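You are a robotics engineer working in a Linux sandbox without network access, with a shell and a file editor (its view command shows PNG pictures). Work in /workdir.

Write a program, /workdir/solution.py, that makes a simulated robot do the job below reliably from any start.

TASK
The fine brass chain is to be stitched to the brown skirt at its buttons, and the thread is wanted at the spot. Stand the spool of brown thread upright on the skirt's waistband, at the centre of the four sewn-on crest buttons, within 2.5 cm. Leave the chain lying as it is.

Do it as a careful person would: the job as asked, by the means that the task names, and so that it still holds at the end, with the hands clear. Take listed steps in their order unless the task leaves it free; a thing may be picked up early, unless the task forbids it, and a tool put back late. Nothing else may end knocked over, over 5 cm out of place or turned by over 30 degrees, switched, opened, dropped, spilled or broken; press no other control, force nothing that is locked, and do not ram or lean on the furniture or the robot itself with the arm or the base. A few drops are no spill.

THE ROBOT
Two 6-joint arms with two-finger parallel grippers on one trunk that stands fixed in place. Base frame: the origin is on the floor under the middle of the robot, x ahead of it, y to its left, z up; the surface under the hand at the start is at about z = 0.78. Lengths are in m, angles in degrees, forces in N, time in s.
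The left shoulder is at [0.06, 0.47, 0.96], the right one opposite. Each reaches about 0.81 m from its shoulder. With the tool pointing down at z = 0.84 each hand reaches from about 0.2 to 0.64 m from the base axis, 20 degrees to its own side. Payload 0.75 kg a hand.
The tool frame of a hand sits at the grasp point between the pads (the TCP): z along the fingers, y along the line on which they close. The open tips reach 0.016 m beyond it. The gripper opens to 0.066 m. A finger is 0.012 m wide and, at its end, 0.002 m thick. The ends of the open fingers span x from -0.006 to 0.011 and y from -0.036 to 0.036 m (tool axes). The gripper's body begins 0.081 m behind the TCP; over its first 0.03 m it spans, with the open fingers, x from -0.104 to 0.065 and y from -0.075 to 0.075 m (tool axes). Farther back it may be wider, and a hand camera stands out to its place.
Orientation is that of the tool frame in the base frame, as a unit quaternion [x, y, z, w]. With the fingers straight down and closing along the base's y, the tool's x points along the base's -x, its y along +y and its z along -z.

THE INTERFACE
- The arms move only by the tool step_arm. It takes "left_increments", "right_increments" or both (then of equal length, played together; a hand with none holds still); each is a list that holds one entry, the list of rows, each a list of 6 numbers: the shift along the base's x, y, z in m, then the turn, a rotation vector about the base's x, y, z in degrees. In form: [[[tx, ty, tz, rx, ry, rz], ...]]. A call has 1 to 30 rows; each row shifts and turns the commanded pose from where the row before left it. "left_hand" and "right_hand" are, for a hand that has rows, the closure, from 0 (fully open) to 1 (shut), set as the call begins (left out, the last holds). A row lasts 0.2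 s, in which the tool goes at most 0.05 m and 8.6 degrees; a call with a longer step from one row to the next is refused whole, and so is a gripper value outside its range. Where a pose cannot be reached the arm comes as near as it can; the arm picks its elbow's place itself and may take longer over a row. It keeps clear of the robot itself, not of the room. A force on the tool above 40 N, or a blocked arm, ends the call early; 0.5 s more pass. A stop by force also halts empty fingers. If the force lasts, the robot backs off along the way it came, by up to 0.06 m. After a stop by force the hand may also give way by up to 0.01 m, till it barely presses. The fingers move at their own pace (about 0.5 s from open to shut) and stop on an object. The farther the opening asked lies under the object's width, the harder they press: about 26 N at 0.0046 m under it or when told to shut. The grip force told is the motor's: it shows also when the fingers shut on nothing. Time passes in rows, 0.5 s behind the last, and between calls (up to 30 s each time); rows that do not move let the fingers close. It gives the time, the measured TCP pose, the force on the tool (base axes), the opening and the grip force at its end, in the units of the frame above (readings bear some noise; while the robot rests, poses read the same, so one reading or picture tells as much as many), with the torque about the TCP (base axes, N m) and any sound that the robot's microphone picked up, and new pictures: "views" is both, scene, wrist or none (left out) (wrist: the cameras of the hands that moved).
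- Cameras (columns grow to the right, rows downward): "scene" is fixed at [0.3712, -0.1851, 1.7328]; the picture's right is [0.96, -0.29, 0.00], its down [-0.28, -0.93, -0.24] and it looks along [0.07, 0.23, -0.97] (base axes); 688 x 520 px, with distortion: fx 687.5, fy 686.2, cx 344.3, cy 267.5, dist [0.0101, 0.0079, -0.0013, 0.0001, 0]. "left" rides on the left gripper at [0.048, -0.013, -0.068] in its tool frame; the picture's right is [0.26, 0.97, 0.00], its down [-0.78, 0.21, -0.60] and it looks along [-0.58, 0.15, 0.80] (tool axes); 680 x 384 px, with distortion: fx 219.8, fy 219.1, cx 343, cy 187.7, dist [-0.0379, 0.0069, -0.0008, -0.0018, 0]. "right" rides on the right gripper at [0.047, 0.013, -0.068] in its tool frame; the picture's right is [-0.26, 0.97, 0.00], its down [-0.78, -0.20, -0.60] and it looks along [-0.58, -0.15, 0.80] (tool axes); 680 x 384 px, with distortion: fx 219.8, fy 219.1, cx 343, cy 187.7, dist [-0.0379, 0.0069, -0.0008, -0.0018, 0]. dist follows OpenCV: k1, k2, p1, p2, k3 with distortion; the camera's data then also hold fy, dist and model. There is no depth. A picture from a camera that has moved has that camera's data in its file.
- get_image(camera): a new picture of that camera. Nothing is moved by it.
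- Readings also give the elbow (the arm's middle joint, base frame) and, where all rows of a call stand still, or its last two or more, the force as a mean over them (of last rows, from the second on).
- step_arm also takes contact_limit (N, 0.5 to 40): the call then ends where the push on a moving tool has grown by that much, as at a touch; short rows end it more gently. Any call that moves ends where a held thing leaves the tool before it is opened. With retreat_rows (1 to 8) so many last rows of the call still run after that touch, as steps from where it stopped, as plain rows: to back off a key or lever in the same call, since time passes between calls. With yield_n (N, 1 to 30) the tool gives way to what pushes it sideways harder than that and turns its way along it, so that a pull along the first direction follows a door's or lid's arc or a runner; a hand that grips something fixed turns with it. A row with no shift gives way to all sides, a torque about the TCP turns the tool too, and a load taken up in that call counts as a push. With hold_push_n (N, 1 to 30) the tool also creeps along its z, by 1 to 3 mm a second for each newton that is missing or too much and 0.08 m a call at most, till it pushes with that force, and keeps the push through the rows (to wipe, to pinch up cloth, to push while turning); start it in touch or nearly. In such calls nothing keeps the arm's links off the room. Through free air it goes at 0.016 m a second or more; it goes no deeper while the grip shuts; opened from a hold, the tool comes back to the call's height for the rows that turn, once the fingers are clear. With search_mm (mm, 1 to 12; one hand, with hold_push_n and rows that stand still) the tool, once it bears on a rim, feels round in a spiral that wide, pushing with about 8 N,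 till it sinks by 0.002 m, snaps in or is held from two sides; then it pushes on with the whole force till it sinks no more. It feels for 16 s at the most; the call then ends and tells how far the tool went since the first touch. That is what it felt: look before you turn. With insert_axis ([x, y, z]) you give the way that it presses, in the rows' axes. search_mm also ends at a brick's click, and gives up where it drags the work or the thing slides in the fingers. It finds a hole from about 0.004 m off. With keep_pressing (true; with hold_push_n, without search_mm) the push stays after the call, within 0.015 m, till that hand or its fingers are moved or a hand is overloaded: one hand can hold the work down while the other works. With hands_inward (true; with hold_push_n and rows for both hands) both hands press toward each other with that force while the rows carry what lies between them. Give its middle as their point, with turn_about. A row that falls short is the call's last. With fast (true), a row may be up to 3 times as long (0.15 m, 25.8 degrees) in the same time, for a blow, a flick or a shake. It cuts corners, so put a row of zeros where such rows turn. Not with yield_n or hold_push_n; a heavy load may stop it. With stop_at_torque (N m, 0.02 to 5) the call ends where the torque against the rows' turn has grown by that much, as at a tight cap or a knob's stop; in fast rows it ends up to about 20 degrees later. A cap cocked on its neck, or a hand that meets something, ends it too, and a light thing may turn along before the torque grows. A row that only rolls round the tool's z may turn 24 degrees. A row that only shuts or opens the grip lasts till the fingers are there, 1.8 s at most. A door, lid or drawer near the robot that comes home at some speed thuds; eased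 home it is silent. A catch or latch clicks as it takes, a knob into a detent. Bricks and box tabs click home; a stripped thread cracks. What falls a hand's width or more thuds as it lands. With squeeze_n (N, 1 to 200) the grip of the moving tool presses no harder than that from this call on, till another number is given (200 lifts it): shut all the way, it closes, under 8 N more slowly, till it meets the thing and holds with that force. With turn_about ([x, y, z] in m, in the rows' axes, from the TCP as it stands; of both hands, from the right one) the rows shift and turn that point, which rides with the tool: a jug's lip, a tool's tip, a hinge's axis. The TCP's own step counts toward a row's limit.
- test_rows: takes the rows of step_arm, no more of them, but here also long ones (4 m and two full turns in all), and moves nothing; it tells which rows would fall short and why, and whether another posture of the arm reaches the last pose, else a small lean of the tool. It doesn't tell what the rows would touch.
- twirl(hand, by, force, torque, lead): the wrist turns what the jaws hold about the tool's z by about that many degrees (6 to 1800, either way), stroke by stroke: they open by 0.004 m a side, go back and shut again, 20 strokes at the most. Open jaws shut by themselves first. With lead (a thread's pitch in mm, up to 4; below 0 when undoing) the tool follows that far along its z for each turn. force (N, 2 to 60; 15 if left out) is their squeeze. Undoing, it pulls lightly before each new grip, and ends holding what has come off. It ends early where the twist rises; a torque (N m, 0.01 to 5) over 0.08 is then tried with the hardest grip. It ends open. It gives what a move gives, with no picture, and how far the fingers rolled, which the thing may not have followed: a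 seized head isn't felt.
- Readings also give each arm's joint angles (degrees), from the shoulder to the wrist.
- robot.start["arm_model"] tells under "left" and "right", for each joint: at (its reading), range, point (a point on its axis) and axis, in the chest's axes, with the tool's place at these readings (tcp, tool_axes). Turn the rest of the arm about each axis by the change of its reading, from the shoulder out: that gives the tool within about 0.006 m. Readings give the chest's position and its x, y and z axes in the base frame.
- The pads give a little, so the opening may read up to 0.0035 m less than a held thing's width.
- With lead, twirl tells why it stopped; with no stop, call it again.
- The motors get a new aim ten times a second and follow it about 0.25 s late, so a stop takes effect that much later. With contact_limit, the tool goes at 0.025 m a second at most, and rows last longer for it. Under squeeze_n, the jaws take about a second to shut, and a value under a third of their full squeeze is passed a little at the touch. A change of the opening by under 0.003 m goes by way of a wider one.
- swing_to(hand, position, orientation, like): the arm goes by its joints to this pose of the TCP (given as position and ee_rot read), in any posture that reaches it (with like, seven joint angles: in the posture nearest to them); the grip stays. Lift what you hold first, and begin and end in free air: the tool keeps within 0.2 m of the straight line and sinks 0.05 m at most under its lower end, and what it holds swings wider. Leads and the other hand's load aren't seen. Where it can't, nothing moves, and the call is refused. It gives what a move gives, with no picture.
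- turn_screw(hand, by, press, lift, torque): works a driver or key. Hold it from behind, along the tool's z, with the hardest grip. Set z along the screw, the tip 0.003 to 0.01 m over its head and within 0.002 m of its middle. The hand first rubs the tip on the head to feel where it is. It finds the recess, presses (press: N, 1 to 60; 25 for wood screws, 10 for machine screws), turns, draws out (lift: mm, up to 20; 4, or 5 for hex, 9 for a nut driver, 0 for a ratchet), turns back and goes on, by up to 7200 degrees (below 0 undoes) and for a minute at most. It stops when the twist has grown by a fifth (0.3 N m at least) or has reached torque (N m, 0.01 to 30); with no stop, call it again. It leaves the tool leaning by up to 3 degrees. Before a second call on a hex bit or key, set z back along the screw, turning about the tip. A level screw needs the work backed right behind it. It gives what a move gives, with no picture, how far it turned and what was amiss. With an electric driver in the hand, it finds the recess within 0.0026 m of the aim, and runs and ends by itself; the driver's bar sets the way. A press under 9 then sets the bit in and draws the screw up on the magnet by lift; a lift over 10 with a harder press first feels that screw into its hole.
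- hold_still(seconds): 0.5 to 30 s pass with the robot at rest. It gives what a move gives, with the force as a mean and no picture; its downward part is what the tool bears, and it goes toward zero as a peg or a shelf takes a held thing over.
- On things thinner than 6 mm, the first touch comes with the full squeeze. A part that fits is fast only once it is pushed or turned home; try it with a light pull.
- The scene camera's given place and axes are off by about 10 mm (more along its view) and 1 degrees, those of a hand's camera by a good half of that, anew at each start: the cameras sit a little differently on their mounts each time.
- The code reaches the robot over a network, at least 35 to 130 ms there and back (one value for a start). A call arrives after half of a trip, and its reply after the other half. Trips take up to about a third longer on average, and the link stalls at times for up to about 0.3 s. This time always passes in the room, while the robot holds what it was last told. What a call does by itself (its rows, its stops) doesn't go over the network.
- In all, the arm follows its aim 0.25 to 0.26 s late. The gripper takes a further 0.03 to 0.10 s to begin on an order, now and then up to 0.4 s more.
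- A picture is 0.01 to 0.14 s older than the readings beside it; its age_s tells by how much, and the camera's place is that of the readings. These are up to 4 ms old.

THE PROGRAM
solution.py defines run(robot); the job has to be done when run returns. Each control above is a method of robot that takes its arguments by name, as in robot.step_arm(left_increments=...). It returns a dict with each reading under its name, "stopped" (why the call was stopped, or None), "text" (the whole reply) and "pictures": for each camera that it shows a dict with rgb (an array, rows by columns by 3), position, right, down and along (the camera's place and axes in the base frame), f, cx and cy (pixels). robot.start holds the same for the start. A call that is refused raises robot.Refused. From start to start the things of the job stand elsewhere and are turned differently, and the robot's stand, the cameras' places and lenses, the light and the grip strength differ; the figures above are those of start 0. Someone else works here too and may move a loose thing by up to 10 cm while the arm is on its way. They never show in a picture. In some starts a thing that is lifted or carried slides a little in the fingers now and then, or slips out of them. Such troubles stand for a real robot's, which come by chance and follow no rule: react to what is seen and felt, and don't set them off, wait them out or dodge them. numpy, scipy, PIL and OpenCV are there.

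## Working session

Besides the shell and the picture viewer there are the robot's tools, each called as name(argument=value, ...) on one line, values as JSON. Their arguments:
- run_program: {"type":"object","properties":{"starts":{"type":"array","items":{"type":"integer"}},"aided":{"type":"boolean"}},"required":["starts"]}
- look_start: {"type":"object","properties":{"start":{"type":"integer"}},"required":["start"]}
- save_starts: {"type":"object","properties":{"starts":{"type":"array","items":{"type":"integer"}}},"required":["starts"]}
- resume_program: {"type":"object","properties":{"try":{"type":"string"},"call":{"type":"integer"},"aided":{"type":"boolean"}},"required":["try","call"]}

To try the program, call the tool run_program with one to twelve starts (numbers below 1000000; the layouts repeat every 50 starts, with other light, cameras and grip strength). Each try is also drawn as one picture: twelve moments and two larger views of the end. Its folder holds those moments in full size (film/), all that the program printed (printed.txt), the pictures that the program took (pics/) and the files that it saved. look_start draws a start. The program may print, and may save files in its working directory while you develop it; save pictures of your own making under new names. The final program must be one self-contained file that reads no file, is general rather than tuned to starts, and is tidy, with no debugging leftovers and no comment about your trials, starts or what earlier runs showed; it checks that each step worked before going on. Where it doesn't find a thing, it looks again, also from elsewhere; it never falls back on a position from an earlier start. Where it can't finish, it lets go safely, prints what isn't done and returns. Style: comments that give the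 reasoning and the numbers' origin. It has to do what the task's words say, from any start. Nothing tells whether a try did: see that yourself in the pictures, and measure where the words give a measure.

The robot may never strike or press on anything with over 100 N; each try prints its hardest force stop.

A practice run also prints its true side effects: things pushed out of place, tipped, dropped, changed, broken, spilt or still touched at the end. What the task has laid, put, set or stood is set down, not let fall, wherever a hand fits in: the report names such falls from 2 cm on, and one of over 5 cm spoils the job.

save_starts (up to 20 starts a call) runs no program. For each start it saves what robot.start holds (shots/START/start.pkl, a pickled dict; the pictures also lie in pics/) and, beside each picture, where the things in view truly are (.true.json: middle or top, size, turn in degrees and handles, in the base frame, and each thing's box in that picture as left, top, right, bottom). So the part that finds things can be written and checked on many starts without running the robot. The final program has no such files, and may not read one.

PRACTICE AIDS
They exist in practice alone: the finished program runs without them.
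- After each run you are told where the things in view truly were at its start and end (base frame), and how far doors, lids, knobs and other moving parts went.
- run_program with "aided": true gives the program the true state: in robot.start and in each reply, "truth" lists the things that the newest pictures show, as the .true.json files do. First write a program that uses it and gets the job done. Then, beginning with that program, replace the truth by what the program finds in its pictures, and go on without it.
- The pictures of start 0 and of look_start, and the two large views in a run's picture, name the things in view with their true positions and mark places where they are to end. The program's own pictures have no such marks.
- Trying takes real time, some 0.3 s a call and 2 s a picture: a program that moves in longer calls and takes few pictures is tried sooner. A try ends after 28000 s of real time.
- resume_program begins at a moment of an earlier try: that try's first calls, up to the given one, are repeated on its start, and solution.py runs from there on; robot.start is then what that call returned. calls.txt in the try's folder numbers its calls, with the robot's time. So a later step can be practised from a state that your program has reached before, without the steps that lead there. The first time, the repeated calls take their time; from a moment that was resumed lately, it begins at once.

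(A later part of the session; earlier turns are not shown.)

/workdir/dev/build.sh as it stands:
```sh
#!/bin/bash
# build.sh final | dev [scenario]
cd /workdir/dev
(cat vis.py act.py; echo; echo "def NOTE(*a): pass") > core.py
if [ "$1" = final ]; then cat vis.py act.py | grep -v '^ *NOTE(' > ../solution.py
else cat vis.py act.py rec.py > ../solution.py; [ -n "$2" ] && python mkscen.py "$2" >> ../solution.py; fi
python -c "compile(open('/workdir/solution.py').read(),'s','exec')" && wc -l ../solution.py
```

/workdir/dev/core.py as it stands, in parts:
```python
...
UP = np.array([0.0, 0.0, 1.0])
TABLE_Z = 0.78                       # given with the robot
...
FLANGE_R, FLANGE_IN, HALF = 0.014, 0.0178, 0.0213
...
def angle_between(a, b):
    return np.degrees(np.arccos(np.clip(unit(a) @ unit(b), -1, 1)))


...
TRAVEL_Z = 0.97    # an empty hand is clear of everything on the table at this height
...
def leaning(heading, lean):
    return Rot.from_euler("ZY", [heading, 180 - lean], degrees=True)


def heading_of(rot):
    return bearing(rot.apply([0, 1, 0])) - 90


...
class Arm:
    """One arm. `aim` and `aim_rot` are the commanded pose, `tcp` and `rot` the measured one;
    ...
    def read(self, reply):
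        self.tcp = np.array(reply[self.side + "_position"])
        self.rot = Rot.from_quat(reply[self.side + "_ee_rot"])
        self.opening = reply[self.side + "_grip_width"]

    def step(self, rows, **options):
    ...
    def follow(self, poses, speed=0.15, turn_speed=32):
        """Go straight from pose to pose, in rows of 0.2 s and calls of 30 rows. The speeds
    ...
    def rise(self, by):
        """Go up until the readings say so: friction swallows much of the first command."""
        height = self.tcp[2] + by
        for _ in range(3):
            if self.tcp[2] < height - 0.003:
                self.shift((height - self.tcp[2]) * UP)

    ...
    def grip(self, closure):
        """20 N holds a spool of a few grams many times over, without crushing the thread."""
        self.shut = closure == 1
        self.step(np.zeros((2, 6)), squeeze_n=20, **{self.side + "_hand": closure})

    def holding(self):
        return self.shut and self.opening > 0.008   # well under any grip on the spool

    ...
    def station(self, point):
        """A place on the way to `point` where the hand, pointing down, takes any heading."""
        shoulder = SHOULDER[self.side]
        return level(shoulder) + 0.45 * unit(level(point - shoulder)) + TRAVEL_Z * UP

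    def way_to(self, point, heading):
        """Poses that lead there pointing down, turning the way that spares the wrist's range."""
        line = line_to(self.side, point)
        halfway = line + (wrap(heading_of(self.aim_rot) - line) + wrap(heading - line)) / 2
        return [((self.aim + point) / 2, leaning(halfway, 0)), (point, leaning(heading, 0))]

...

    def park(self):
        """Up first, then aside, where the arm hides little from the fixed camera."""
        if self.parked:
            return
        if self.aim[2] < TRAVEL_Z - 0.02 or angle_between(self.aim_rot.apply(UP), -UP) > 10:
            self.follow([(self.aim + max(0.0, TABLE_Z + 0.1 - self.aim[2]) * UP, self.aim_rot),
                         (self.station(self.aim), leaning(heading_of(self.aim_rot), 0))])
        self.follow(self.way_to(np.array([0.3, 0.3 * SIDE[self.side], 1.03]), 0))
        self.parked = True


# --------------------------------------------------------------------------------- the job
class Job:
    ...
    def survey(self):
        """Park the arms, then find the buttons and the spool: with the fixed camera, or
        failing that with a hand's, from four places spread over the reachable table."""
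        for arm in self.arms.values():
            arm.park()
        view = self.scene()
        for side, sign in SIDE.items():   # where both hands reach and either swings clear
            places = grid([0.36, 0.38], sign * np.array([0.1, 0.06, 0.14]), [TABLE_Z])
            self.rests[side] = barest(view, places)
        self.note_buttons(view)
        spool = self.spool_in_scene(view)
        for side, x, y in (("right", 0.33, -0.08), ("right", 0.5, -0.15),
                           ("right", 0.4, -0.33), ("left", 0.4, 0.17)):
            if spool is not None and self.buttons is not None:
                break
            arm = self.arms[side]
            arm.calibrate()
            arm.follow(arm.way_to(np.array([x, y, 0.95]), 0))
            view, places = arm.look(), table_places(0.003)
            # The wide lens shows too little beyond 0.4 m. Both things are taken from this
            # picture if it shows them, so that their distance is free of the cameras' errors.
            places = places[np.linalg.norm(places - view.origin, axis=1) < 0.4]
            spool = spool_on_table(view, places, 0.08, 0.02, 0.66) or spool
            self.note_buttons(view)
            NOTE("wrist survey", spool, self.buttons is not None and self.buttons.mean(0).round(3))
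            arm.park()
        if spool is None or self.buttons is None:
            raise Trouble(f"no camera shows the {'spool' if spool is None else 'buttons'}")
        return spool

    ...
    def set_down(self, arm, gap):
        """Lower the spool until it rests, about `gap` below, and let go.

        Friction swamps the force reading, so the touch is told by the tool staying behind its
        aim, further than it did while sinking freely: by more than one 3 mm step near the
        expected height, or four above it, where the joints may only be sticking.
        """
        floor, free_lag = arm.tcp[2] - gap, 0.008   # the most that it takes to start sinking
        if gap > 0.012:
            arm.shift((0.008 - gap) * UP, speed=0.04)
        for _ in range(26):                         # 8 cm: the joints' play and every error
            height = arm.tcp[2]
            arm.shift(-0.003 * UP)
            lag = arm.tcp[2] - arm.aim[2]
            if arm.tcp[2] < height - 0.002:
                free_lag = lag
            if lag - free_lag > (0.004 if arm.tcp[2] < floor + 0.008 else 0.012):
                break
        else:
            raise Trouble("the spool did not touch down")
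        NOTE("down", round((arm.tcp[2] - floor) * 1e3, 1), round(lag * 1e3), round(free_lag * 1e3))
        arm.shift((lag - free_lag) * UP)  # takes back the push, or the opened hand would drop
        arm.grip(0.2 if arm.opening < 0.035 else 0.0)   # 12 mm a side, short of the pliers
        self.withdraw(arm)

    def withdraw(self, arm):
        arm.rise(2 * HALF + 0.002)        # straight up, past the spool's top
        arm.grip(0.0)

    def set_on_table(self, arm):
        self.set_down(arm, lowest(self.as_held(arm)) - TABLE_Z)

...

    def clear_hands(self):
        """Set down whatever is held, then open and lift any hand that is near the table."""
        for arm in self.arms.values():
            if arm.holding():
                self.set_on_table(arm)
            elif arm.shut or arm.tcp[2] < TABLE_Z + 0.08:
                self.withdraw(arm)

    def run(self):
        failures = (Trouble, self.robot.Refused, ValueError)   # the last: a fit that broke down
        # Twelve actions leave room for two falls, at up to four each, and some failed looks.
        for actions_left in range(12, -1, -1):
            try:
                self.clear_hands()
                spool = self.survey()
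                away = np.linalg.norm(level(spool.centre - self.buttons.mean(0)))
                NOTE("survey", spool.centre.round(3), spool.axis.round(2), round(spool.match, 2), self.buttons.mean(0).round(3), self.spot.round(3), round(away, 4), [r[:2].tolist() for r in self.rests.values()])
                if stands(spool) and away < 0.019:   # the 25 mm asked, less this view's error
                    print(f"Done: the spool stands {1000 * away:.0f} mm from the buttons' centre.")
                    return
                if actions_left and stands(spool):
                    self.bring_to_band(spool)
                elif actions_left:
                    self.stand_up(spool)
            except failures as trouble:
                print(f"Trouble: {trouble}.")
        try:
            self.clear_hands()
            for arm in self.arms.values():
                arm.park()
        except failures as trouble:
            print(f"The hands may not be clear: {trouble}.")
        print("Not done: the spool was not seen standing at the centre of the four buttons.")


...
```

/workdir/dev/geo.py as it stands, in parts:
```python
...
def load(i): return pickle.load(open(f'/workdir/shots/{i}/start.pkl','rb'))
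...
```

```bash
cd /workdir/dev; cat vis.py; ls /workdir /workdir/dev
```

```text
"""Stand the spool of thread on the skirt's waistband, amid its four crest buttons.

The fixed camera finds the spool and the buttons roughly. The right hand, which is on the
skirt's side, then steers by its own camera: first onto the spool, then, with the spool and
the buttons in one picture, onto the band, so that the errors of the arm's readings cancel.
The spool travels 3 cm above the table: clear of the cloth, and no great fall should it slip.
After every action the table is surveyed anew and the next action follows from what is seen,
which also covers a spool that was moved, has slipped or has fallen over.

Lengths are in metres and angles in degrees, in the base frame unless told otherwise.
"""
import itertools
from collections import namedtuple

import cv2
import numpy as np
from scipy.ndimage import maximum_filter
from scipy.optimize import least_squares
from scipy.spatial.transform import Rotation as Rot

UP = np.array([0.0, 0.0, 1.0])
TABLE_Z = 0.78                       # given with the robot
BAND_Z = TABLE_Z + 0.004             # cutting mat and cloth, about 2 mm each

# The things' own sizes, measured from close-up pictures. Along the spool they count from
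# its middle: thread up to THREAD_HALF, bare core, then a flange from FLANGE_IN to HALF.
FLANGE_R, FLANGE_IN, HALF = 0.014, 0.0178, 0.0213
THREAD_R, THREAD_HALF, HOLE_R = 0.0123, 0.0148, 0.0024
BUTTON_R, BUTTON_Z = 0.0105, BAND_Z + 0.004


# ------------------------------------------------------------------------------- geometry

def unit(v):
    v = np.asarray(v, float)
    return v / np.maximum(np.linalg.norm(v, axis=-1, keepdims=True), 1e-15)


def level(v):
    return v * np.array([1, 1, 0])


def bearing(v):
    return np.degrees(np.arctan2(v[1], v[0]))


def toward(heading):
    """The level unit vector with this bearing."""
    return np.array([np.cos(np.radians(heading)), np.sin(np.radians(heading)), 0.0])


def wrap(angle):
    return (angle + 180) % 360 - 180


def angle_between(a, b):
    return np.degrees(np.arccos(np.clip(unit(a) @ unit(b), -1, 1)))


def rot_about(axis, angle):
    return Rot.from_rotvec(angle * axis, degrees=True)


def span(half, step):
    """Evenly spaced values from -half to +half."""
    count = int(round(half / step))
    return np.arange(-count, count + 1) * step


def grid(*ranges):
    """All combinations of the ranges' values, one to a row."""
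    return np.stack(np.meshgrid(*ranges, indexing="ij"), -1).reshape(-1, len(ranges))


# ------------------------------------------------------------------------------- pictures

class View:
    """A picture with its camera. `offset` corrects the camera's given place."""

    def __init__(self, picture, offset=np.zeros(3)):
        rgb = np.asarray(picture["rgb"], np.float32)
        self.size = np.array(rgb.shape[1::-1])
        self.axes = Rot.from_matrix([picture[k] for k in ("right", "down", "along")]).as_matrix()
        self.origin = np.array(picture["position"], float) + offset
        self.focal = np.array([picture["f"], picture.get("fy", picture["f"])])
        self.middle = np.array([picture["cx"], picture["cy"]])
        self.dist = np.array(picture.get("dist", np.zeros(5)), float)
        smooth = cv2.GaussianBlur(rgb, (0, 0), 0.6)
        # The root makes an edge in shadow count nearly as much as one in full light.
        self.tones = np.sqrt(smooth / 255)
        # Wood, cloth and thread are all reddish, so white stands out best in green and blue.
        self.white = np.sqrt(smooth[..., 1:].mean(2) / 255)
        # Brass is greener than the mean of its red and blue; the cloth and thread are not.
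        # As a ratio this ignores brightness, and a colour cast only adds a constant.
        r, g, b = np.log(smooth + 8).transpose(2, 0, 1)
        self.brass = cv2.GaussianBlur(g - (r + b) / 2, (0, 0), 0.6)

    def project(self, points):
        q = (np.asarray(points, float) - self.origin) @ self.axes.T
        depth = np.maximum(q[..., 2], 1e-4)
        x, y = np.clip(q[..., 0] / depth, -3, 3), np.clip(q[..., 1] / depth, -3, 3)
        k1, k2, p1, p2, k3 = self.dist
        r2 = x * x + y * y
        radial = 1 + r2 * (k1 + r2 * (k2 + r2 * k3))
        bent = np.stack([x * radial + 2 * p1 * x * y + p2 * (r2 + 2 * x * x),
                         y * radial + p1 * (r2 + 2 * y * y) + 2 * p2 * x * y], -1)
        return bent * self.focal + self.middle

    def rays(self, px):
        flat = ((px - self.middle) / self.focal).reshape(-1, 1, 2)
        xy = cv2.undistortPoints(flat, np.eye(3), self.dist).reshape(px.shape)
        return unit(np.concatenate([xy, np.ones(px.shape[:-1] + (1,))], -1) @ self.axes)

    def shows(self, px, margin=4):
        return np.all((px > margin) & (px < self.size - 1 - margin), -1)

    def scale(self, point):
        """Pixels per metre at this point."""
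        return self.focal[0] / max((point - self.origin) @ self.axes[2], 0.02)

    def normals(self, points, tangents):
        """Unit vectors in the picture across the lines with these tangents."""
        d = unit(self.project(points + 1e-4 * tangents) - self.project(points))
        return np.stack([d[:, 1], -d[:, 0]], 1)


def sample(image, px):
    """The image at any array of places. They go in rows of 512, as remap limits its sides."""
    count = px[..., 0].size
    rows = np.resize(px.astype(np.float32), (count // 512 + 1, 512, 2))
    values = cv2.remap(image, rows, None, cv2.INTER_LINEAR, borderMode=cv2.BORDER_REPLICATE)
    channels = image.shape[2:]
    return values.reshape((-1,) + channels)[:count].reshape(px.shape[:-1] + channels)


def edge_profile(image, px, normals, reach):
    """The image's change over 2 pixels, at each half pixel along each normal."""
    profile = sample(image, px[:, None] + span(reach + 1, 0.5)[:, None] * normals[:, None])
    return profile[:, 4:] - profile[:, :-4]


def nearest_edge(rise, reach):
    """Each profile's peak, near ones preferred: its shift in pixels and its height."""
    steps = span(reach + 1, 0.5)[2:-2]
    k = np.argmax(rise * np.exp(-0.5 * (steps / (1.2 * reach)) ** 2), 1).clip(1, len(steps) - 2)
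    a, b, c = (rise[np.arange(len(rise)), k + j] for j in (-1, 0, 1))
    fraction = np.clip(0.5 * (a - c) / np.minimum(a - 2 * b + c, -1e-6), -1, 1)
    return steps[k] + 0.5 * fraction, b


def find_edges(image, px, normals, reach):
    return nearest_edge(edge_profile(image, px, normals, reach), reach)


def soften(misses, scale):
    """Cauchy's loss for a least-squares fit: stray or hidden edges lose their pull."""
    return np.sign(misses) * scale * np.sqrt(np.log1p((misses / scale) ** 2))


# ----------------------------------------------------------------------------- the fingers

def finger_outline(opening):
    """Points and tangents, in tool axes, of the fingers' ends as the hand's camera sees them.

    The tips lie 16 mm beyond the TCP as given; the taper is measured from the camera's picture.
    """
    y, t = opening / 2, np.linspace(0.1, 0.9, 8)[:, None]
    corners = np.array([[0.0134, y + 0.0106, -0.004], [0.0093, y + 0.002, 0.016],
                        [0.0093, y, 0.016], [-0.0003, y, 0.016], [-0.0042, y, -0.004]])
    points, tangents = [], []
    for side in (-1, 1):
        for edge in (corners[:2], corners[2:4], corners[3:]):
            a, b = edge * [1, side, 1]
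            points.append(a + (b - a) * t)
            tangents.append(np.tile(-side * unit(b - a), (len(t), 1)))
    return np.concatenate(points), np.concatenate(tangents)


def camera_offset(view, tcp, rot, opening):
    """The shift of the camera, in tool axes, that lays the black fingers on their picture.

    With it, whatever is seen near the fingers is placed rightly relative to them. The search
    spans about three times the camera's given error of 6 mm. Also returns the share of the
    outline that fits.
    """
    points, tangents = finger_outline(opening)
    points, tangents = tcp + rot.apply(points), rot.apply(tangents)
    normals = view.normals(points, tangents)
    offsets = grid(span(0.018, 0.001), span(0.016, 0.001), span(0.02, 0.002))
    px = view.project(points - rot.apply(offsets)[:, None])
    beside, on = sample(view.white, px + 3 * normals), sample(view.white, px - 3 * normals)
    offset = offsets[np.argmax((np.minimum(beside - on, 0.2) - 0.5 * on).mean(1))]
    for reach in (5, 3, 2):
        px = view.project(points - rot.apply(offset))
        shift, rise = find_edges(view.white, px, normals, reach)

        def misfit(x):
            moved = ((view.project(points - rot.apply(x)) - px) * normals).sum(1)
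            return (moved - shift) * np.clip(rise / 0.1, 0, 1)

        offset = least_squares(misfit, offset, loss="soft_l1", f_scale=0.5, x_scale=1e-3).x
    return offset, np.mean((abs(shift) < 1.5) & (rise > 0.04))


# ------------------------------------------------------------------------------- the spool
# The spool is found by laying the outline of its model on the picture's edges. Its known size
# gives the range. An edge counts as found if it lies within a pixel and steps by 0.04 in
# `tones`, which is clear of the grain; `match` is the share of the outline so found.

Spool = namedtuple("Spool", "centre axis match")
GROUND, FLANGE, THREAD, HOLE = range(4)
LIGHTNESS = np.array([1, 2, 0, 0])   # of these four, as a rank


def stands(spool):
    return abs(spool.axis[2]) > 0.9  # within 25 degrees; at rest it either stands or lies


def lowest(spool):
    upright = min(abs(spool.axis[2]), 1.0)
    return spool.centre[2] - HALF * upright - FLANGE_R * np.sqrt(1 - upright ** 2)


def spool_axes(view, centre, axis):
    """Rows: across the line of sight, toward the camera, along the spool."""
    side = unit(np.cross(view.origin - centre, axis) + 1e-9)
    return np.array([side, np.cross(axis, side), axis])


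def parts_seen(view, centre, axis, px):
    """What each pixel would show, by casting its ray at the spool's three cylinders."""
    axes = spool_axes(view, centre, axis)
    eye, rays = axes @ (view.origin - centre), view.rays(px) @ axes.T + 1e-12
    a, b = (rays[:, :2] ** 2).sum(1), rays[:, :2] @ eye[:2]
    first = np.full(len(px), np.inf)
    for radius, low, high in ((THREAD_R, -HALF, HALF), (FLANGE_R, FLANGE_IN, HALF),
                              (FLANGE_R, -HALF, -FLANGE_IN)):
        square = b * b - a * (eye[:2] @ eye[:2] - radius ** 2)
        root = np.sqrt(np.maximum(square, 0))
        ends = (np.array([[low], [high]]) - eye[2]) / rays[:, 2]
        enter = np.maximum((-b - root) / a, ends.min(0))
        leave = np.minimum((-b + root) / a, ends.max(0))
        first = np.where((square > 0) & (enter < leave), np.minimum(first, enter), first)
    missed = np.isinf(first)
    hit = eye + rays * np.where(missed, 0, first)[:, None]
    # Only the top has a hole, and only of a standing spool is it known which end that is.
    hole = (np.hypot(hit[:, 0], hit[:, 1]) < HOLE_R) & (hit[:, 2] * axis[2] > 0.9 * HALF)
    return np.select([missed, abs(hit[:, 2]) < THREAD_HALF, hole], [GROUND, THREAD, HOLE], FLANGE)


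def spool_outline(view, centre, axis):
    """The spool's visible edges: their points (from its centre), their pixels, their normals
    toward the lighter side, and which of them part a flange from the ground."""
    axes = spool_axes(view, centre, axis)
    points, tangents = [], []
    for radius, z, count in ((FLANGE_R, HALF, 36), (FLANGE_R, FLANGE_IN, 36),
                             (THREAD_R, THREAD_HALF, 36), (HOLE_R, HALF, 12)):
        a = (np.arange(count) + 0.5) * 2 * np.pi / count
        for end in (-z, z):
            points.append(np.stack([radius * np.cos(a), radius * np.sin(a), 0 * a + end], 1))
            tangents.append(np.stack([-np.sin(a), np.cos(a), 0 * a], 1))
    off_axis = axes[1] @ (view.origin - centre)
    if off_axis > THREAD_R:          # the thread's two sides, with fewer points if foreshortened
        a = np.arcsin(THREAD_R / off_axis)
        count = max(2, int(14 * unit(view.origin - centre) @ axes[1]))
        along = np.linspace(-THREAD_HALF, THREAD_HALF, count + 2)[1:-1]
        points.append(grid(THREAD_R * np.cos(a) * np.array([-1, 1]), [THREAD_R * np.sin(a)], along))
        tangents.append(np.tile(UP, (2 * count, 1)))
    points, tangents = np.concatenate(points) @ axes, np.concatenate(tangents) @ axes
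    px, normals = view.project(centre + points), view.normals(centre + points, tangents)
    # Keep the points where the lightness changes, and then stays so for a pixel either way.
    probes = px + np.array([-1.0, -0.1, 0.1, 1.0])[:, None, None] * normals
    light = LIGHTNESS[parts_seen(view, centre, axis, probes.reshape(-1, 2))].reshape(4, -1)
    keep = (light[0] == light[1]) & (light[1] != light[2]) & (light[2] == light[3])
    normals *= np.sign(light[2] - light[1])[:, None]
    rim = light[1] + light[2] == LIGHTNESS[GROUND] + LIGHTNESS[FLANGE]
    return points[keep], px[keep], normals[keep], rim[keep]


def spool_contrast(change, rim):
    """How well changes of colour suit the spool's edges. In the hand's shadow or on the white
    mat a flange may be only paler than the ground, or even darker, which counts half."""
    lighter = change[..., 1:].mean(-1)
    paler = change[..., 2] - change[..., 0]
    return np.where(rim, np.maximum(np.maximum(lighter, paler), -0.5 * lighter), lighter)


def outline_scores(view, centres, axis):
    """A quick score, 1 at best, for a spool at each of many places. Places within some
    9 degrees of sight and 30 % of range share one outline, shifted and scaled."""
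    scores = np.full(len(centres), -1.0)
    at, away = view.project(centres), np.linalg.norm(centres - view.origin, axis=1)
    cells = np.floor(np.c_[unit(centres - view.origin) / 0.15, np.log(away) / 0.3])
    cells, shown = cells @ 64 ** np.arange(4), view.shows(at)
    for cell in np.unique(cells[shown]):
        group = np.flatnonzero(shown & (cells == cell))
        middle = centres[group].mean(0)
        _, px, normals, rim = spool_outline(view, middle, axis)
        if len(px) < 12:
            continue
        zoom = np.linalg.norm(middle - view.origin) / away[group]
        px = at[group, None] + zoom[:, None, None] * (px - view.project(middle))
        width = max(1.2, 0.0018 * view.scale(middle)) * normals   # bridges a 2 mm grid
        change = sample(view.tones, px + width) - sample(view.tones, px - width)
        scores[group] = np.clip(spool_contrast(change, rim), -0.15, 0.2).mean(1) / 0.2
    return scores


def fit_spool(view, centre, axis, tilt_sd, range_sd):
    """Draw the outline onto the edges near it. Tilt (radians) and range, which a small image
    shows poorly, keep to their first values within these deviations."""
    first_centre, first_axis, sight = centre, axis, unit(centre - view.origin)
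    wide = max(2.0, 0.0022 * view.scale(centre))
    for reach, last in ((wide, False), (wide, False), (wide / 2 + 1, False), (2, False), (2, True)):
        points, px, normals, rim = spool_outline(view, centre, axis)
        shown = view.shows(px)
        if shown.sum() < max(12, 0.7 * len(px)):
            return None
        points, px, normals, rim = points[shown], px[shown], normals[shown], rim[shown]
        change = edge_profile(view.tones, px, normals, reach)
        shift, rise = nearest_edge(spool_contrast(change, rim[:, None]), reach)
        if last:
            return Spool(centre, axis, np.mean((abs(shift) < 1) & (rise > 0.04)))
        across = spool_axes(view, centre, axis)[:2]

        def misfit(x):
            place, turn = centre + x[:3], Rot.from_rotvec(x[3:] @ across)
            moved = ((view.project(place + turn.apply(points)) - px) * normals).sum(1)
            return np.r_[soften((moved - shift) * np.clip(rise / 0.08, 0, 1), reach / 3),
                         2 * (turn.apply(axis) - first_axis) / tilt_sd,
                         2 * (place - first_centre) @ sight / range_sd]

        x = least_squares(misfit, np.zeros(5), x_scale=[1e-3] * 3 + [0.05] * 2, max_nfev=15).x
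        centre, axis = centre + x[:3], Rot.from_rotvec(x[3:] @ across).apply(axis)


def shows_hole(view, spool):
    """Whether the end that faces the camera has a dark spot in its middle."""
    end = spool.centre + HALF * spool.axis * np.sign(spool.axis @ (view.origin - spool.centre))
    disc = grid(span(0.01, 0.001), span(0.01, 0.001))
    radius = np.linalg.norm(disc, axis=1)
    px = view.project(end + disc @ spool_axes(view, spool.centre, spool.axis)[:2])
    white = sample(view.white, px)
    return white[radius < 0.004].min() < 0.85 * np.median(white[(radius > 0.005) & (radius < 0.01)])


def has_spool_colours(view, spool):
    """Light flanges about darker, reddish thread: this tells it from buttons and pliers."""
    px = spool_outline(view, spool.centre, spool.axis)[1]
    px = grid(*(np.linspace(low, high, 40) for low, high in zip(px.min(0), px.max(0))))
    part = parts_seen(view, spool.centre, spool.axis, px)
    flange, thread = part == FLANGE, part == THREAD
    white, brass = sample(view.white, px), sample(view.brass, px)
    light, thread_share = np.percentile(white[flange], 90), thread.sum() / (part != GROUND).sum()
    by_the_hand = np.linalg.norm(spool.centre - view.origin) < 0.25   # so perhaps in its shadow
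    if light < (0.25 if by_the_hand else 0.65):
        return False
    if thread_share > 0.15 and np.median(white[thread]) > 0.85 * light:
        return False
    if thread_share > 0.4:
        return np.median(brass[thread]) < np.median(brass[flange]) - 0.03
    return by_the_hand or shows_hole(view, spool)   # end-on, too little thread shows to judge


def find_spool(view, centres, axes, tilt_sd, range_sd, least_match, tries):
    """The best fit from the most promising of these places and axes, or None."""
    scores = np.array([outline_scores(view, centres, axis) for axis in axes])
    which, scores = scores.argmax(0), scores.max(0)
    fits = []
    while len(fits) < tries and scores.max() > 0.1:
        k = np.argmax(scores)
        fits.append(fit_spool(view, centres[k], axes[which[k]], tilt_sd, range_sd))
        scores[np.linalg.norm(centres - centres[k], axis=1) < 0.006] = -1
    fits = [f for f in fits if f and f.match >= least_match and has_spool_colours(view, f)]
    return max(fits, key=lambda f: f.match, default=None)


def spool_near(view, expected, axes, within, least_match):
    """The spool in a hand's picture, within a box about where it is expected."""
    sight, side = unit(expected - view.origin), spool_axes(view, expected, UP)[0]
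    box = grid(span(within, 0.002), span(within, 0.002), span(within, 0.005))
    centres = expected + box @ [side, np.cross(sight, side), sight]
    return find_spool(view, centres, axes, 0.1, 0.02, least_match, 20)


def table_places(step):
    """The table from the robot's stand to beyond the hands' reach."""
    return grid(np.arange(0.18, 0.85, step), np.arange(-0.55, 0.55, step), [TABLE_Z + 0.002])


def changed_places(view, earlier):
    """Places that the fixed camera shows changed, by three times an edge's least step."""
    change = np.linalg.norm(cv2.GaussianBlur(view.tones - earlier.tones, (0, 0), 2), axis=2)
    places = table_places(0.002)
    px = view.project(places + FLANGE_R * UP)
    return places[view.shows(px) & (sample(cv2.dilate(change, np.ones((9, 9))), px) > 0.12)]


def spool_on_table(view, places, tilt_sd, range_sd, least_match, lying_too=True):
    """The spool standing, or lying in any direction, on one of these places."""
    if not len(places):
        return None
    fits = [find_spool(view, places + HALF * UP, [UP], tilt_sd, range_sd, least_match, 12)]
    if lying_too:
        axes = [toward(heading) for heading in range(0, 180, 15)]
        fits.append(find_spool(view, places + FLANGE_R * UP, axes, 0.15, range_sd, least_match, 12))
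    NOTE("table", len(places), [f and (f.centre.round(3), f.axis.round(2), round(f.match, 2)) for f in fits])
    return max(filter(None, fits), key=lambda f: f.match, default=None)


def barest(view, places):
    """The first place with the plainest 10 cm square about it: room for spool and fingers."""
    patch = grid(span(0.05, 0.004), span(0.05, 0.004), [0])
    tones = sample(view.tones, view.project(places[:, None] + patch))
    unlike = np.linalg.norm(tones - np.median(tones, 1, keepdims=True), axis=2)
    # Wood grain stays under 0.2. Less than 20 points, a coin's worth, is no reason to move on.
    return places[np.argmin((unlike > 0.2).sum(1) // 20)]


# ----------------------------------------------------------------------------- the buttons

def button_candidates(view):
    """The 14 places on the table that look most like a brass disc, and their scores.

    In a top view at 1 mm a pixel, the disc is set against the ring around it in eight sectors.
    The two best are left out, so that a straight edge or a bit of chain scores low.
    """
    xs, ys = np.arange(0.3, 0.95, 0.001), np.arange(-0.55, 0.45, 0.001)
    plane = grid(xs, ys, [BUTTON_Z])
    px = view.project(plane).reshape(len(xs), len(ys), 2)
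    brass = sample(view.brass, px)
    dx, dy = np.meshgrid(span(0.02, 0.001), span(0.02, 0.001), indexing="ij")
    radius, sector = np.hypot(dx, dy), np.floor(np.arctan2(dy, dx) / (np.pi / 4)) % 8
    disc = (radius > 0.003) & (radius < BUTTON_R - 0.001)
    ring = (radius > BUTTON_R + 0.0015) & (radius < BUTTON_R + 0.0055)

    def mean_over(mask):
        return cv2.filter2D(brass, -1, (mask / mask.sum()).astype(np.float32))

    steps = [mean_over(disc & (sector == k)) - mean_over(ring & (sector == k)) for k in range(8)]
    score = np.where(view.shows(px), np.sort(steps, 0)[:6].mean(0), -1)
    peaks = np.flatnonzero((score == maximum_filter(score, 17)) & (score > 0.03))
    peaks = peaks[np.argsort(-score.flat[peaks])[:14]]
    return plane[peaks], score.flat[peaks]


def find_buttons(view):
    """The four sewn-on buttons, or None. Unlike the loose ones they form a rectangle: all
    equally far from their middle, 2 to 9 cm as fits a waistband, and opposite in pairs."""
    places, scores = button_candidates(view)
    best, best_score = None, 0.05    # half of what brass on this cloth gives
    for four in map(list, itertools.combinations(range(len(places)), 4)):
        middle = places[four].mean(0)
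        corners = np.array(sorted(places[four] - middle, key=bearing))
        radii = np.linalg.norm(corners, axis=1)
        if (scores[four].min() > best_score and np.linalg.norm(corners[0] + corners[2]) < 0.012
                and 0.02 < radii.min() and radii.max() < min(0.09, 1.25 * radii.min())):
            best, best_score = middle + corners, scores[four].min()
    return best


def refind_buttons(view, buttons, expected, within, least_seen):
    """Fit the buttons' pattern to a hand's picture: its middle and turn, or None.

    The turn takes up the 2 to 6 degrees by which the camera is off its reading.
    """
    corners = buttons - buttons.mean(0)

    def rims(radius, count):
        ring = np.array([toward(a) for a in np.arange(count) * 360 / count])
        points = (corners[:, None] + radius * ring).reshape(-1, 3)
        return points, np.tile(np.cross(UP, ring), (4, 1))

    middles = expected + grid(span(within, 0.004), span(within, 0.004), span(0.012, 0.004))
    best_score = -np.inf
    for tip in Rot.from_rotvec(grid(span(4, 4), span(4, 4), span(5, 5)), degrees=True):
        on, beside = (view.project(middles[:, None] + tip.apply(rims(BUTTON_R + dr, 8)[0]))
                      for dr in (-0.0045, 0.0045))
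        step = np.clip(sample(view.brass, on) - sample(view.brass, beside), -0.1, 0.12)
        scores = (step * view.shows(on)).mean(1)
        if scores.max() > best_score:
            best_score, middle, turn = scores.max(), middles[np.argmax(scores)], tip

    points, tangents = rims(BUTTON_R, 24)
    for reach, last in ((10, False), (7, False), (4, False), (3, False), (3, True)):
        px = view.project(middle + turn.apply(points))
        normals = view.normals(middle + turn.apply(points), turn.apply(tangents))
        inward = view.project(middle + turn.apply(np.repeat(corners, 24, 0))) - px
        normals *= np.sign((normals * inward).sum(1))[:, None]
        shift, rise = find_edges(view.brass, px, normals, reach)
        weight = np.clip(rise / 0.06, 0, 1) * view.shows(px)
        if last:                     # a button is seen if 40 % of its rim is; fingers hide some
            matches = ((abs(shift) < 2) & (weight > 0.5)).reshape(4, 24).mean(1)
            NOTE("buttons", matches.round(2), round(best_score, 3))
            return (middle, turn) if (matches > 0.4).sum() >= least_seen else None

        def misfit(x):
            tipped = Rot.from_rotvec(x[3:]) * turn
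            moved = ((view.project(middle + x[:3] + tipped.apply(points)) - px) * normals).sum(1)
            return np.r_[soften((moved - shift) * weight, reach / 3), 2 * tipped.as_rotvec() / 0.06]

        x = least_squares(misfit, np.zeros(6), x_scale=[1e-3] * 3 + [0.02] * 3, max_nfev=15).x
        middle, turn = middle + x[:3], Rot.from_rotvec(x[3:]) * turn


def standing_spot(view, buttons):
    """Where to aim, from the buttons' middle. The cloth has a pucker just beside the middle,
    toward the waist; 8 mm the other way, a third of what is allowed, the spool stands flat.
    That way the reddish cloth goes on, while past the waist lies the mat."""
    middle = buttons.mean(0)
    across = unit(level(np.linalg.svd(buttons - middle)[2][1]))
    strip = grid(np.arange(0.08, 0.14, 0.004), span(0.03, 0.004)) @ [across, np.cross(UP, across)]
    beyond, before = (np.median(sample(view.brass, view.project(middle + way * strip)))
                      for way in (1, -1))
    return np.sign(before - beyond) * 0.008 * across
/workdir:
dev
pics
runs
shots
solution.py
start0

/workdir/dev:
act.py
act_v1.py
act_v2.py
build.sh
col.py
col2.py
core.py
d17.py
d17b.py
dbg.py
downs.py
ends.py
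fing.py
geo.py
lag.py
m0.png
m12.png
m6.png
mkscen.py
mkset.py
mont.py
nt.sh
pics.py
rec.py
reg.py
set.pkl
shape.py
t1.py
t2.py
tc.py
tips.py
tl.py
trace.py
ts.py
tw.py
tw_vis.pkl
tw_vis2.pkl
vis.py
vis2.py
vis_v3.py
z.png
z2.png
z3.png
```

```bash
cd /workdir; tail -30 solution.py; ls runs | tail -5; cat runs/018_start57/calls.txt | sed -n 36,50p
```

```text
                    self.bring_to_band(spool)
                elif actions_left:
                    self.stand_up(spool)
            except failures as trouble:
                print(f"Trouble: {trouble}.")
        try:
            self.clear_hands()
            for arm in self.arms.values():
                arm.park()
        except failures as trouble:
            print(f"The hands may not be clear: {trouble}.")
        print("Not done: the spool was not seen standing at the centre of the four buttons.")


def run(robot):
    Job(robot).run()

def NOTE(*a): pass

import pickle
def run(robot):
    arm=Arm(robot,'right'); pics=[]
    def show(tag,r):
        t=[t for t in r['truth'] if t['name']=='thread spool'][0]
        print(tag,arm.tcp,arm.opening,r['right_force'],t['centre'],t['tilt'])
        if r.get('pictures'): pics.append(r['pictures']['right']['rgb'])
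    show('0',arm.step(np.zeros((1,6)),views='wrist'))
    for w in (0.025,0.029,0.033,0.040,0.052):
        show(w,arm.step(np.zeros((2,6)),right_hand=1-w/0.066,views='wrist'))
    pickle.dump(pics,open('pics.pkl','wb'))
018_start55
018_start56
018_start57
018_start58
018_start60
36 62.0 s step_arm
37 63.8 s step_arm
38 64.6 s step_arm
39 65.4 s step_arm
40 66.3 s step_arm
41 67.1 s step_arm
42 67.9 s step_arm
43 68.7 s step_arm
44 70.0 s step_arm
45 71.4 s step_arm
46 72.7 s step_arm
47 73.9 s step_arm
48 75.3 s step_arm
49 76.4 s step_arm
50 79.2 s step_arm
```

resume_program(try="018_start57", call=43, aided=true)

```text
start 57: the program ran to its end; ended at 76 s after 6 calls; force stops 0; side effects: none; picture: runs/019_start57/film.png
truly, at the start (base frame, m): thread spool middle [0.392, 0.01, 0.801], turned -137.0 degrees; gathered skirt middle [0.742, -0.105, 0.786], its own corners [[0.598, 0.048, 0.789], [0.614, -0.261, 0.789], [0.997, -0.377, 0.783], [0.99, 0.156, 0.783]], 100% lying open; fine brass chain middle [0.668, -0.038, 0.788]; spare crest button middle [0.515, 0.26, 0.785], turned 40.0 degrees; spare crest button middle [0.53, 0.3, 0.785], turned -70.0 degrees; sewn crest button middle [0.627, -0.155, 0.787], turned -93.0 degrees; sewn crest button middle [0.62, -0.061, 0.786], turned -89.0 degrees; sewn crest button middle [0.661, -0.154, 0.786], turned -97.0 degrees; spare crest button middle [0.585, 0.31, 0.785], turned -150.0 degrees; sewn crest button middle [0.655, -0.059, 0.786], turned -58.0 degrees; chain-nose pliers grip middle [0.714, -0.221, 0.788], turned to 20.8 degrees (shut 21.0, open 0.0); chain-nose pliers middle [0.73, -0.205, 0.787], turned 135.0 degrees; large cog charm middle [0.585, -0.485, 0.783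], turned -90.0 degrees
truly, at the end (base frame, m): thread spool middle [0.65, -0.117, 0.805], turned -178.0 degrees; gathered skirt middle [0.742, -0.105, 0.786], its own corners [[0.598, 0.048, 0.789], [0.614, -0.261, 0.789], [0.997, -0.377, 0.783], [0.99, 0.156, 0.783]], 100% lying open; fine brass chain middle [0.668, -0.038, 0.788]; sewn crest button middle [0.661, -0.154, 0.786], turned -97.0 degrees; sewn crest button middle [0.627, -0.155, 0.787], turned -93.0 degrees; sewn crest button middle [0.655, -0.059, 0.786], turned -58.0 degrees; sewn crest button middle [0.62, -0.061, 0.786], turned -89.0 degrees; chain-nose pliers grip middle [0.714, -0.221, 0.788], turned to 20.8 degrees (shut 21.0, open 0.0); chain-nose pliers middle [0.73, -0.205, 0.787], turned 135.0 degrees; gridded craft mat middle [0.785, -0.1, 0.781], turned -90.0 degrees; chain-nose pliers middle [0.714, 0.014, 0.788], turned -103.0 degrees; chain-nose pliers grip middle [0.735, 0.011, 0.788], turned to 17.0 degrees (shut 17.0, open 0.0); spare crest button middle [0.515, 0.26, 0.785], turned 40.0 degrees; spare crest button middle [0.53, 0.3, 0.785], turned -70.0 degrees; white dish middle [0.54, 0.46, 0.79], turned -90.0 degrees; spare crest button middle [0.585, 0.31, 0.785], turned -150.0 degrees
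truly, parts that move: chain-nose pliers grip turns from 21 (shut) to 0 (open) degrees: 20.8 at the start, 20.8 to 20.8 on the way, 20.8 at the end; chain-nose pliers grip turns from 17 (shut) to 0 (open) degrees: 17 at the start, 17 to 17 on the way, 17 at the end; chain-nose pliers grip turns from 21 (shut) to 0 (open) degrees: 20.8 at the start, 20.8 to 20.8 on the way, 20.8 at the end; chain-nose pliers grip turns from 17 (shut) to 0 (open) degrees: 17 at the start, 17 to 17 on the way, 17 at the end
0 [ 0.6616 -0.124   0.8076] 0.0217 [-3.1, -2.2, 3.7] [0.65, -0.112, 0.805] 5
0.025 [ 0.6613 -0.1243  0.8065] 0.0247 [-9.2, -4.2, 3.9] [0.649, -0.116, 0.806] 6
0.029 [ 0.6608 -0.1241  0.8055] 0.0287 [-6.6, -3.7, 3.8] [0.65, -0.116, 0.806] 2
0.033 [ 0.6607 -0.1249  0.8049] 0.0327 [-6.7, -4.5, 3.4] [0.65, -0.117, 0.805] 0
0.04 [ 0.6605 -0.1248  0.8047] 0.0397 [-5.7, -2.5, 4.6] [0.65, -0.117, 0.805] 0
0.052 [ 0.6603 -0.1244  0.8045] 0.0517 [-0.5, -1.2, 3.6] [0.65, -0.117, 0.805] 0
```

```bash
cd /workdir/dev; cat rec.py | head -60; cat trace.py; cat nt.sh; grep -n -i -B8 -A6 "trouble" ../runs/018_start58/printed.txt | cut -c1-220
```

```text
# ---- practice recorder (not part of the final program)
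import pickle as _pickle
_real_run = run
_notes = []
class _Rec:
    def __init__(s, r):
        s._r, s.start, s.Refused, s.log = r, r.start, r.Refused, [("start", {}, r.start)]
    def __getattr__(s, n):
        f = getattr(s._r, n)
        def g(**k):
            rep = f(**k); s.log.append((n, k, rep))
            if rep.get('stopped') or 'out of reach' in rep.get('text', ''):
                NOTE("STOP", rep.get('stopped'), [l for l in rep['text'].split('\n') if 'reach' in l])
            return rep
        return g
def NOTE(*a):
    rep = _r.log[-1][2]
    t = [(t['centre'], t['tilt']) for t in rep.get('truth', []) if t['name'] == 'thread spool']
    _notes.append(" ".join(map(str, (len(_r.log) - 1,) + a + tuple(t))))
def run(robot):
    global _r
    _r = _Rec(robot)
    try:
        _real_run(_r)
    finally:
        _pickle.dump(_r.log, open("log.pkl", "wb"))
        open("notes.txt", "w").write("\n".join(_notes) + "\n")
import pickle,sys,numpy as np
L=pickle.load(open(f'/workdir/runs/{sys.argv[1]}/log.pkl','rb'))
a,b=(int(sys.argv[2]),int(sys.argv[3])) if len(sys.argv)>3 else (0,999)
for i,(n,k,r) in enumerate(L):
    if not a<=i<=b: continue
    side='left' if ('left_increments' in k or k.get('camera')=='left') else 'right'
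    if n=='get_image':
        print(i,'pic',k['camera']);continue
    rows=k.get(side+'_increments');d=(np.sum(rows[0],0)[:3]*1e3).round().astype(int) if rows else ''
    T=r.get('truth',[])
    print(i,side[0],d,k.get(side+'_hand',''),r.get(side+'_position'),'Fz',r[side+'_force'][2],'w',r[side+'_grip_width'],[(t['centre'],t['tilt']) for t in T if t['name']=='thread spool'],[t['centre'][:2] for t in T if t['name']=='gathered skirt'],r['stopped'] or '')
#!/bin/bash
# notes of a run, short
sed 's/np.float64//g;s/array//g;s/  */ /g' /workdir/runs/$1/notes.txt | grep -v -E "${2:-^NOPE}" | cut -c1-${3:-170}
1:Trouble: the right arm stopped: out of reach.
2-Done: the spool stands 14 mm from the buttons' centre.
```

```bash
cd /workdir/dev; ./nt.sh 018_start58 "NOPE" 330 | tail -8; python - <<'E'
import pickle,numpy as np
L=pickle.load(open('/workdir/runs/018_start58/log.pkl','rb'))
for i,(n,k,r) in enumerate(L[-16:],len(L)-16):
    if n!='step_arm': print(i,n); continue
    rows=k.get('right_increments') 
    print(i,(np.sum(rows[0],0)*[1e3,1e3,1e3,1,1,1]).round() if rows else '',r['right_position'],r['right_joint angles'] if 'right_joint angles' in r else [kk for kk in r if 'joint' in kk])
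E
```

```text
24 place [ -3.1 4.5 -19.6] turn [0. 0. 0.] band [ 3.2 1.9 -0.5] 1.4 ([0.652, -0.112, 0.824], 4)
26 buttons [0.21 0.75 0.58 0.79] 0.098 ([0.651, -0.11, 0.819], 4)
26 held [0.009 0.001 0.0017] [-0.53 -0.07 -0.85] 0.61 0.0198 ([0.651, -0.11, 0.819], 4)
26 place [ -2.2 3. -15.2] turn [0. 0. 0.] band [ 3.1 1.9 -0.5] 1.5 ([0.651, -0.11, 0.819], 4)
32 down 1.1 3 -2 ([0.653, -0.109, 0.805], 4)
38 STOP None ['right hand out of reach, approached as far as the arm can: row 3 (row 3: the arm is stretched; short by 0.011 m and 0.0 degrees)'] ([0.654, -0.109, 0.805], 0)
41 table 6088 [(([ 0.668, -0.095, 0.804]), ([ 0., -0., 1.]), (0.92)), None] ([0.654, -0.109, 0.805], 0)
41 survey [ 0.668 -0.095 0.804] [ 0. -0. 1.] 0.92 [ 0.655 -0.093 0.788] [0.008 0.001 0. ] 0.0137 [[0.36, 0.1], [0.36, -0.1]] ([0.654, -0.109, 0.805], 0)
26 [0. 0. 0. 0. 0. 0.] [0.6617, -0.115, 0.8235] [30.4, 65.1, 0.0, 32.3, 0.7, 51.2, -4.6]
27 [ 0.  0. -7.  0.  0.  0.] [0.6625, -0.1152, 0.8169] [30.4, 65.7, 0.0, 32.3, 0.4, 50.6, -4.4]
28 [ 0.  0. -3.  0.  0.  0.] [0.6624, -0.1147, 0.8156] [30.5, 65.8, 0.0, 32.3, 0.2, 50.3, -4.4]
29 [ 0.  0. -3.  0.  0.  0.] [0.6628, -0.1144, 0.8142] [30.5, 65.8, 0.0, 32.7, 0.2, 49.6, -4.4]
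30 [ 0.  0. -3.  0.  0.  0.] [0.6626, -0.1145, 0.8103] [30.5, 66.2, 0.0, 32.7, 0.2, 49.5, -4.4]
31 [ 0.  0. -3.  0.  0.  0.] [0.6635, -0.1139, 0.8098] [30.5, 66.2, 0.0, 33.0, 0.2, 48.9, -4.4]
32 [ 0.  0. -3.  0.  0.  0.] [0.6636, -0.1138, 0.8092] [30.5, 66.1, 0.0, 33.2, 0.2, 48.5, -4.4]
33 [0. 0. 5. 0. 0. 0.] [0.6636, -0.1138, 0.8091] [30.5, 66.2, 0.0, 33.1, 0.2, 48.5, -4.4]
34 [0. 0. 0. 0. 0. 0.] [0.6631, -0.1139, 0.8084] [30.5, 66.2, 0.0, 33.2, 0.3, 48.6, -4.4]
35 [ 0.  0. 45.  0.  0.  0.] [0.6563, -0.1177, 0.8157] [30.5, 66.2, 0.0, 30.6, 0.2, 54.4, -4.3]
36 [ 0.  0. 37.  0.  0.  0.] [0.659, -0.1161, 0.8547] [30.5, 67.0, 0.0, 21.7, 0.2, 62.5, -4.2]
37 [0. 0. 0. 0. 0. 0.] [0.6591, -0.1156, 0.8585] [30.6, 67.1, 0.0, 20.8, 0.2, 63.2, -4.2]
38 [ 0.  0. 45.  0.  0.  0.] [0.6593, -0.1152, 0.8964] [30.6, 66.9, 0.0, 14.4, 0.2, 68.4, -4.2]
39 [-212. -126.   74.  -16.   26.   -0.] [0.4532, -0.2383, 0.9757] [30.6, 19.9, 0.0, 79.0, -0.2, 80.6, -3.6]
40 [-147.  -59.   60.    0.    0.  -34.] [0.3075, -0.2961, 1.0491] [36.0, -11.1, 0.0, 104.4, -1.4, 86.2, 35.8]
41 get_image
```

```bash
cd /workdir/dev; python - <<'E'
import re
s=open('act.py').read()
old=s[s.index('    def park(self):'):s.index('        self.follow(self.way_to(np.array([0.3, 0.3')]
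new='''    def park(self):
        """Straight up past the spool's top, then aside, out of the fixed camera's way."""
        if self.parked:
            return
        if self.tcp[2] < TABLE_Z + 0.08:
            self.rise(2 * HALF + 0.002)
        if self.opening < 0.06:
            self.grip(0.0)
        if self.aim[2] < TRAVEL_Z - 0.02 or angle_between(self.aim_rot.apply(UP), -UP) > 10:
            self.follow([(self.station(self.aim), leaning(heading_of(self.aim_rot), 0))])
'''
s=s.replace(old,new)
s=s.replace('''        self.withdraw(arm)

    def withdraw(self, arm):
        arm.rise(2 * HALF + 0.002)        # straight up, past the spool's top
        arm.grip(0.0)
''','')
old=s[s.index('    def clear_hands(self):'):s.index('    def run(self):')]
s=s.replace(old,'''    def clear_hands(self):
        for arm in self.arms.values():
            if arm.holding():
                self.set_on_table(arm)
            arm.park()

''')
s=s.replace('''        """Park the arms, then find the buttons and the spool: with the fixed camera, or
        failing that with a hand's, from four places spread over the reachable table."""
        for arm in self.arms.values():
            arm.park()
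''','''        """Find the buttons and the spool, while the arms are parked: with the fixed camera,
        or failing that with a hand's, from four places spread over the reachable table."""
''')
s=s.replace('''            self.clear_hands()
            for arm in self.arms.values():
                arm.park()
''','''            self.clear_hands()
''')
open('act.py','w').write(s)
E
grep -n "withdraw" act.py; ./build.sh final; cp core.py ../solution.py; cat >> ../solution.py <<'E'

def run(robot):
    arm=Arm(robot,'right')
    def show(tag,r):
        t=[t for t in r['truth'] if t['name']=='thread spool']
        print(tag,arm.tcp,arm.opening,r['right_force'],[(x['centre'],x['tilt']) for x in t])
    show('0',arm.step(np.zeros((1,6)),views='wrist'))
    for k in range(2):
        show('up',arm.step([[0,0,0.005,0,0,0]],views='wrist'))
    show('open',arm.step(np.zeros((2,6)),right_hand=0.2,views='wrist'))
E
```

```text
1052 ../solution.py
```

resume_program(try="018_start57", call=43, aided=true)

```text
start 57: the program ran to its end; ended at 73 s after 4 calls; force stops 0; side effects: none; picture: runs/020_start57/film.png
truly, at the start (base frame, m): thread spool middle [0.392, 0.01, 0.801], turned -137.0 degrees; gathered skirt middle [0.742, -0.105, 0.786], its own corners [[0.598, 0.048, 0.789], [0.614, -0.261, 0.789], [0.997, -0.377, 0.783], [0.99, 0.156, 0.783]], 100% lying open; fine brass chain middle [0.668, -0.038, 0.788]; spare crest button middle [0.515, 0.26, 0.785], turned 40.0 degrees; spare crest button middle [0.53, 0.3, 0.785], turned -70.0 degrees; sewn crest button middle [0.627, -0.155, 0.787], turned -93.0 degrees; sewn crest button middle [0.62, -0.061, 0.786], turned -89.0 degrees; sewn crest button middle [0.661, -0.154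, 0.786], turned -97.0 degrees; spare crest button middle [0.585, 0.31, 0.785], turned -150.0 degrees; sewn crest button middle [0.655, -0.059, 0.786], turned -58.0 degrees; chain-nose pliers grip middle [0.714, -0.221, 0.788], turned to 20.8 degrees (shut 21.0, open 0.0); chain-nose pliers middle [0.73, -0.205, 0.787], turned 135.0 degrees; large cog charm middle [0.585, -0.485, 0.783], turned -90.0 degrees
truly, at the end (base frame, m): thread spool middle [0.65, -0.129, 0.805], turned 170.0 degrees; gathered skirt middle [0.742, -0.105, 0.786], its own corners [[0.598, 0.048, 0.789], [0.614, -0.261, 0.789], [0.997, -0.377, 0.783], [0.99, 0.156, 0.783]], 100% lying open; fine brass chain middle [0.668, -0.038, 0.788]; sewn crest button middle [0.661, -0.154, 0.786], turned -97.0 degrees; sewn crest button middle [0.627, -0.155, 0.787], turned -93.0 degrees; sewn crest button middle [0.655, -0.059, 0.786], turned -58.0 degrees; sewn crest button middle [0.62, -0.061, 0.786], turned -89.0 degrees; chain-nose pliers grip middle [0.714, -0.221, 0.788], turned to 20.8 degrees (shut 21.0, open 0.0); chain-nose pliers middle [0.73, -0.205, 0.787], turned 135.0 degrees; gridded craft mat middle [0.785, -0.1, 0.781], turned -90.0 degrees; chain-nose pliers middle [0.714, 0.014, 0.788], turned -103.0 degrees; chain-nose pliers grip middle [0.735, 0.011, 0.788], turned to 17.0 degrees (shut 17.0, open 0.0); spare crest button middle [0.515, 0.26, 0.785], turned 40.0 degrees; spare crest button middle [0.53, 0.3, 0.785], turned -70.0 degrees; white dish middle [0.54, 0.46, 0.79], turned -90.0 degrees; spare crest button middle [0.585, 0.31, 0.785], turned -150.0 degrees
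truly, parts that move: chain-nose pliers grip turns from 21 (shut) to 0 (open) degrees: 20.8 at the start, 20.8 to 20.8 on the way, 20.8 at the end; chain-nose pliers grip turns from 21 (shut) to 0 (open) degrees: 20.8 at the start, 20.8 to 20.8 on the way, 20.8 at the end; chain-nose pliers grip turns from 17 (shut) to 0 (open) degrees: 17 at the start, 17 to 17 on the way, 17 at the end
0 [ 0.6616 -0.124   0.8076] 0.0217 [-3.1, -2.2, 3.7] [([0.65, -0.112, 0.805], 5)]
up [ 0.6615 -0.1245  0.8075] 0.0217 [-3.0, -0.8, 1.9] [([0.65, -0.112, 0.805], 5)]
up [ 0.6607 -0.1246  0.8074] 0.0217 [-2.4, -1.5, 0.2] [([0.649, -0.113, 0.805], 5)]
open [ 0.6599 -0.1249  0.8064] 0.0526 [3.8, 1.4, -2.8] [([0.65, -0.129, 0.805], 0)]
```

```bash
cd /workdir/runs; ls 020_start57/pics | tail -6; ls 019_start57/pics | tail; python - <<'E'
import glob,cv2,numpy as np
a=sorted(glob.glob('/workdir/runs/020_start57/pics/*right.png'))[-4:]
b=sorted(glob.glob('/workdir/runs/019_start57/pics/*right.png'))[-6:]
ims=[cv2.imread(f) for f in [a[0],a[2],a[3],b[1],b[2],b[3]]]
ims=[cv2.resize(i[90:330,200:500],None,fx=2,fy=2,interpolation=cv2.INTER_CUBIC) for i in ims]
cv2.imwrite('/workdir/dev/z.png',np.vstack([np.hstack(ims[:3]),np.hstack(ims[3:])]))
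E
```

```text
057_right.json
057_right.png
058_right.json
058_right.png
059_right.json
059_right.png
056_right.json
056_right.png
058_right.json
058_right.png
059_right.json
059_right.png
060_right.json
060_right.png
061_right.json
061_right.png
```

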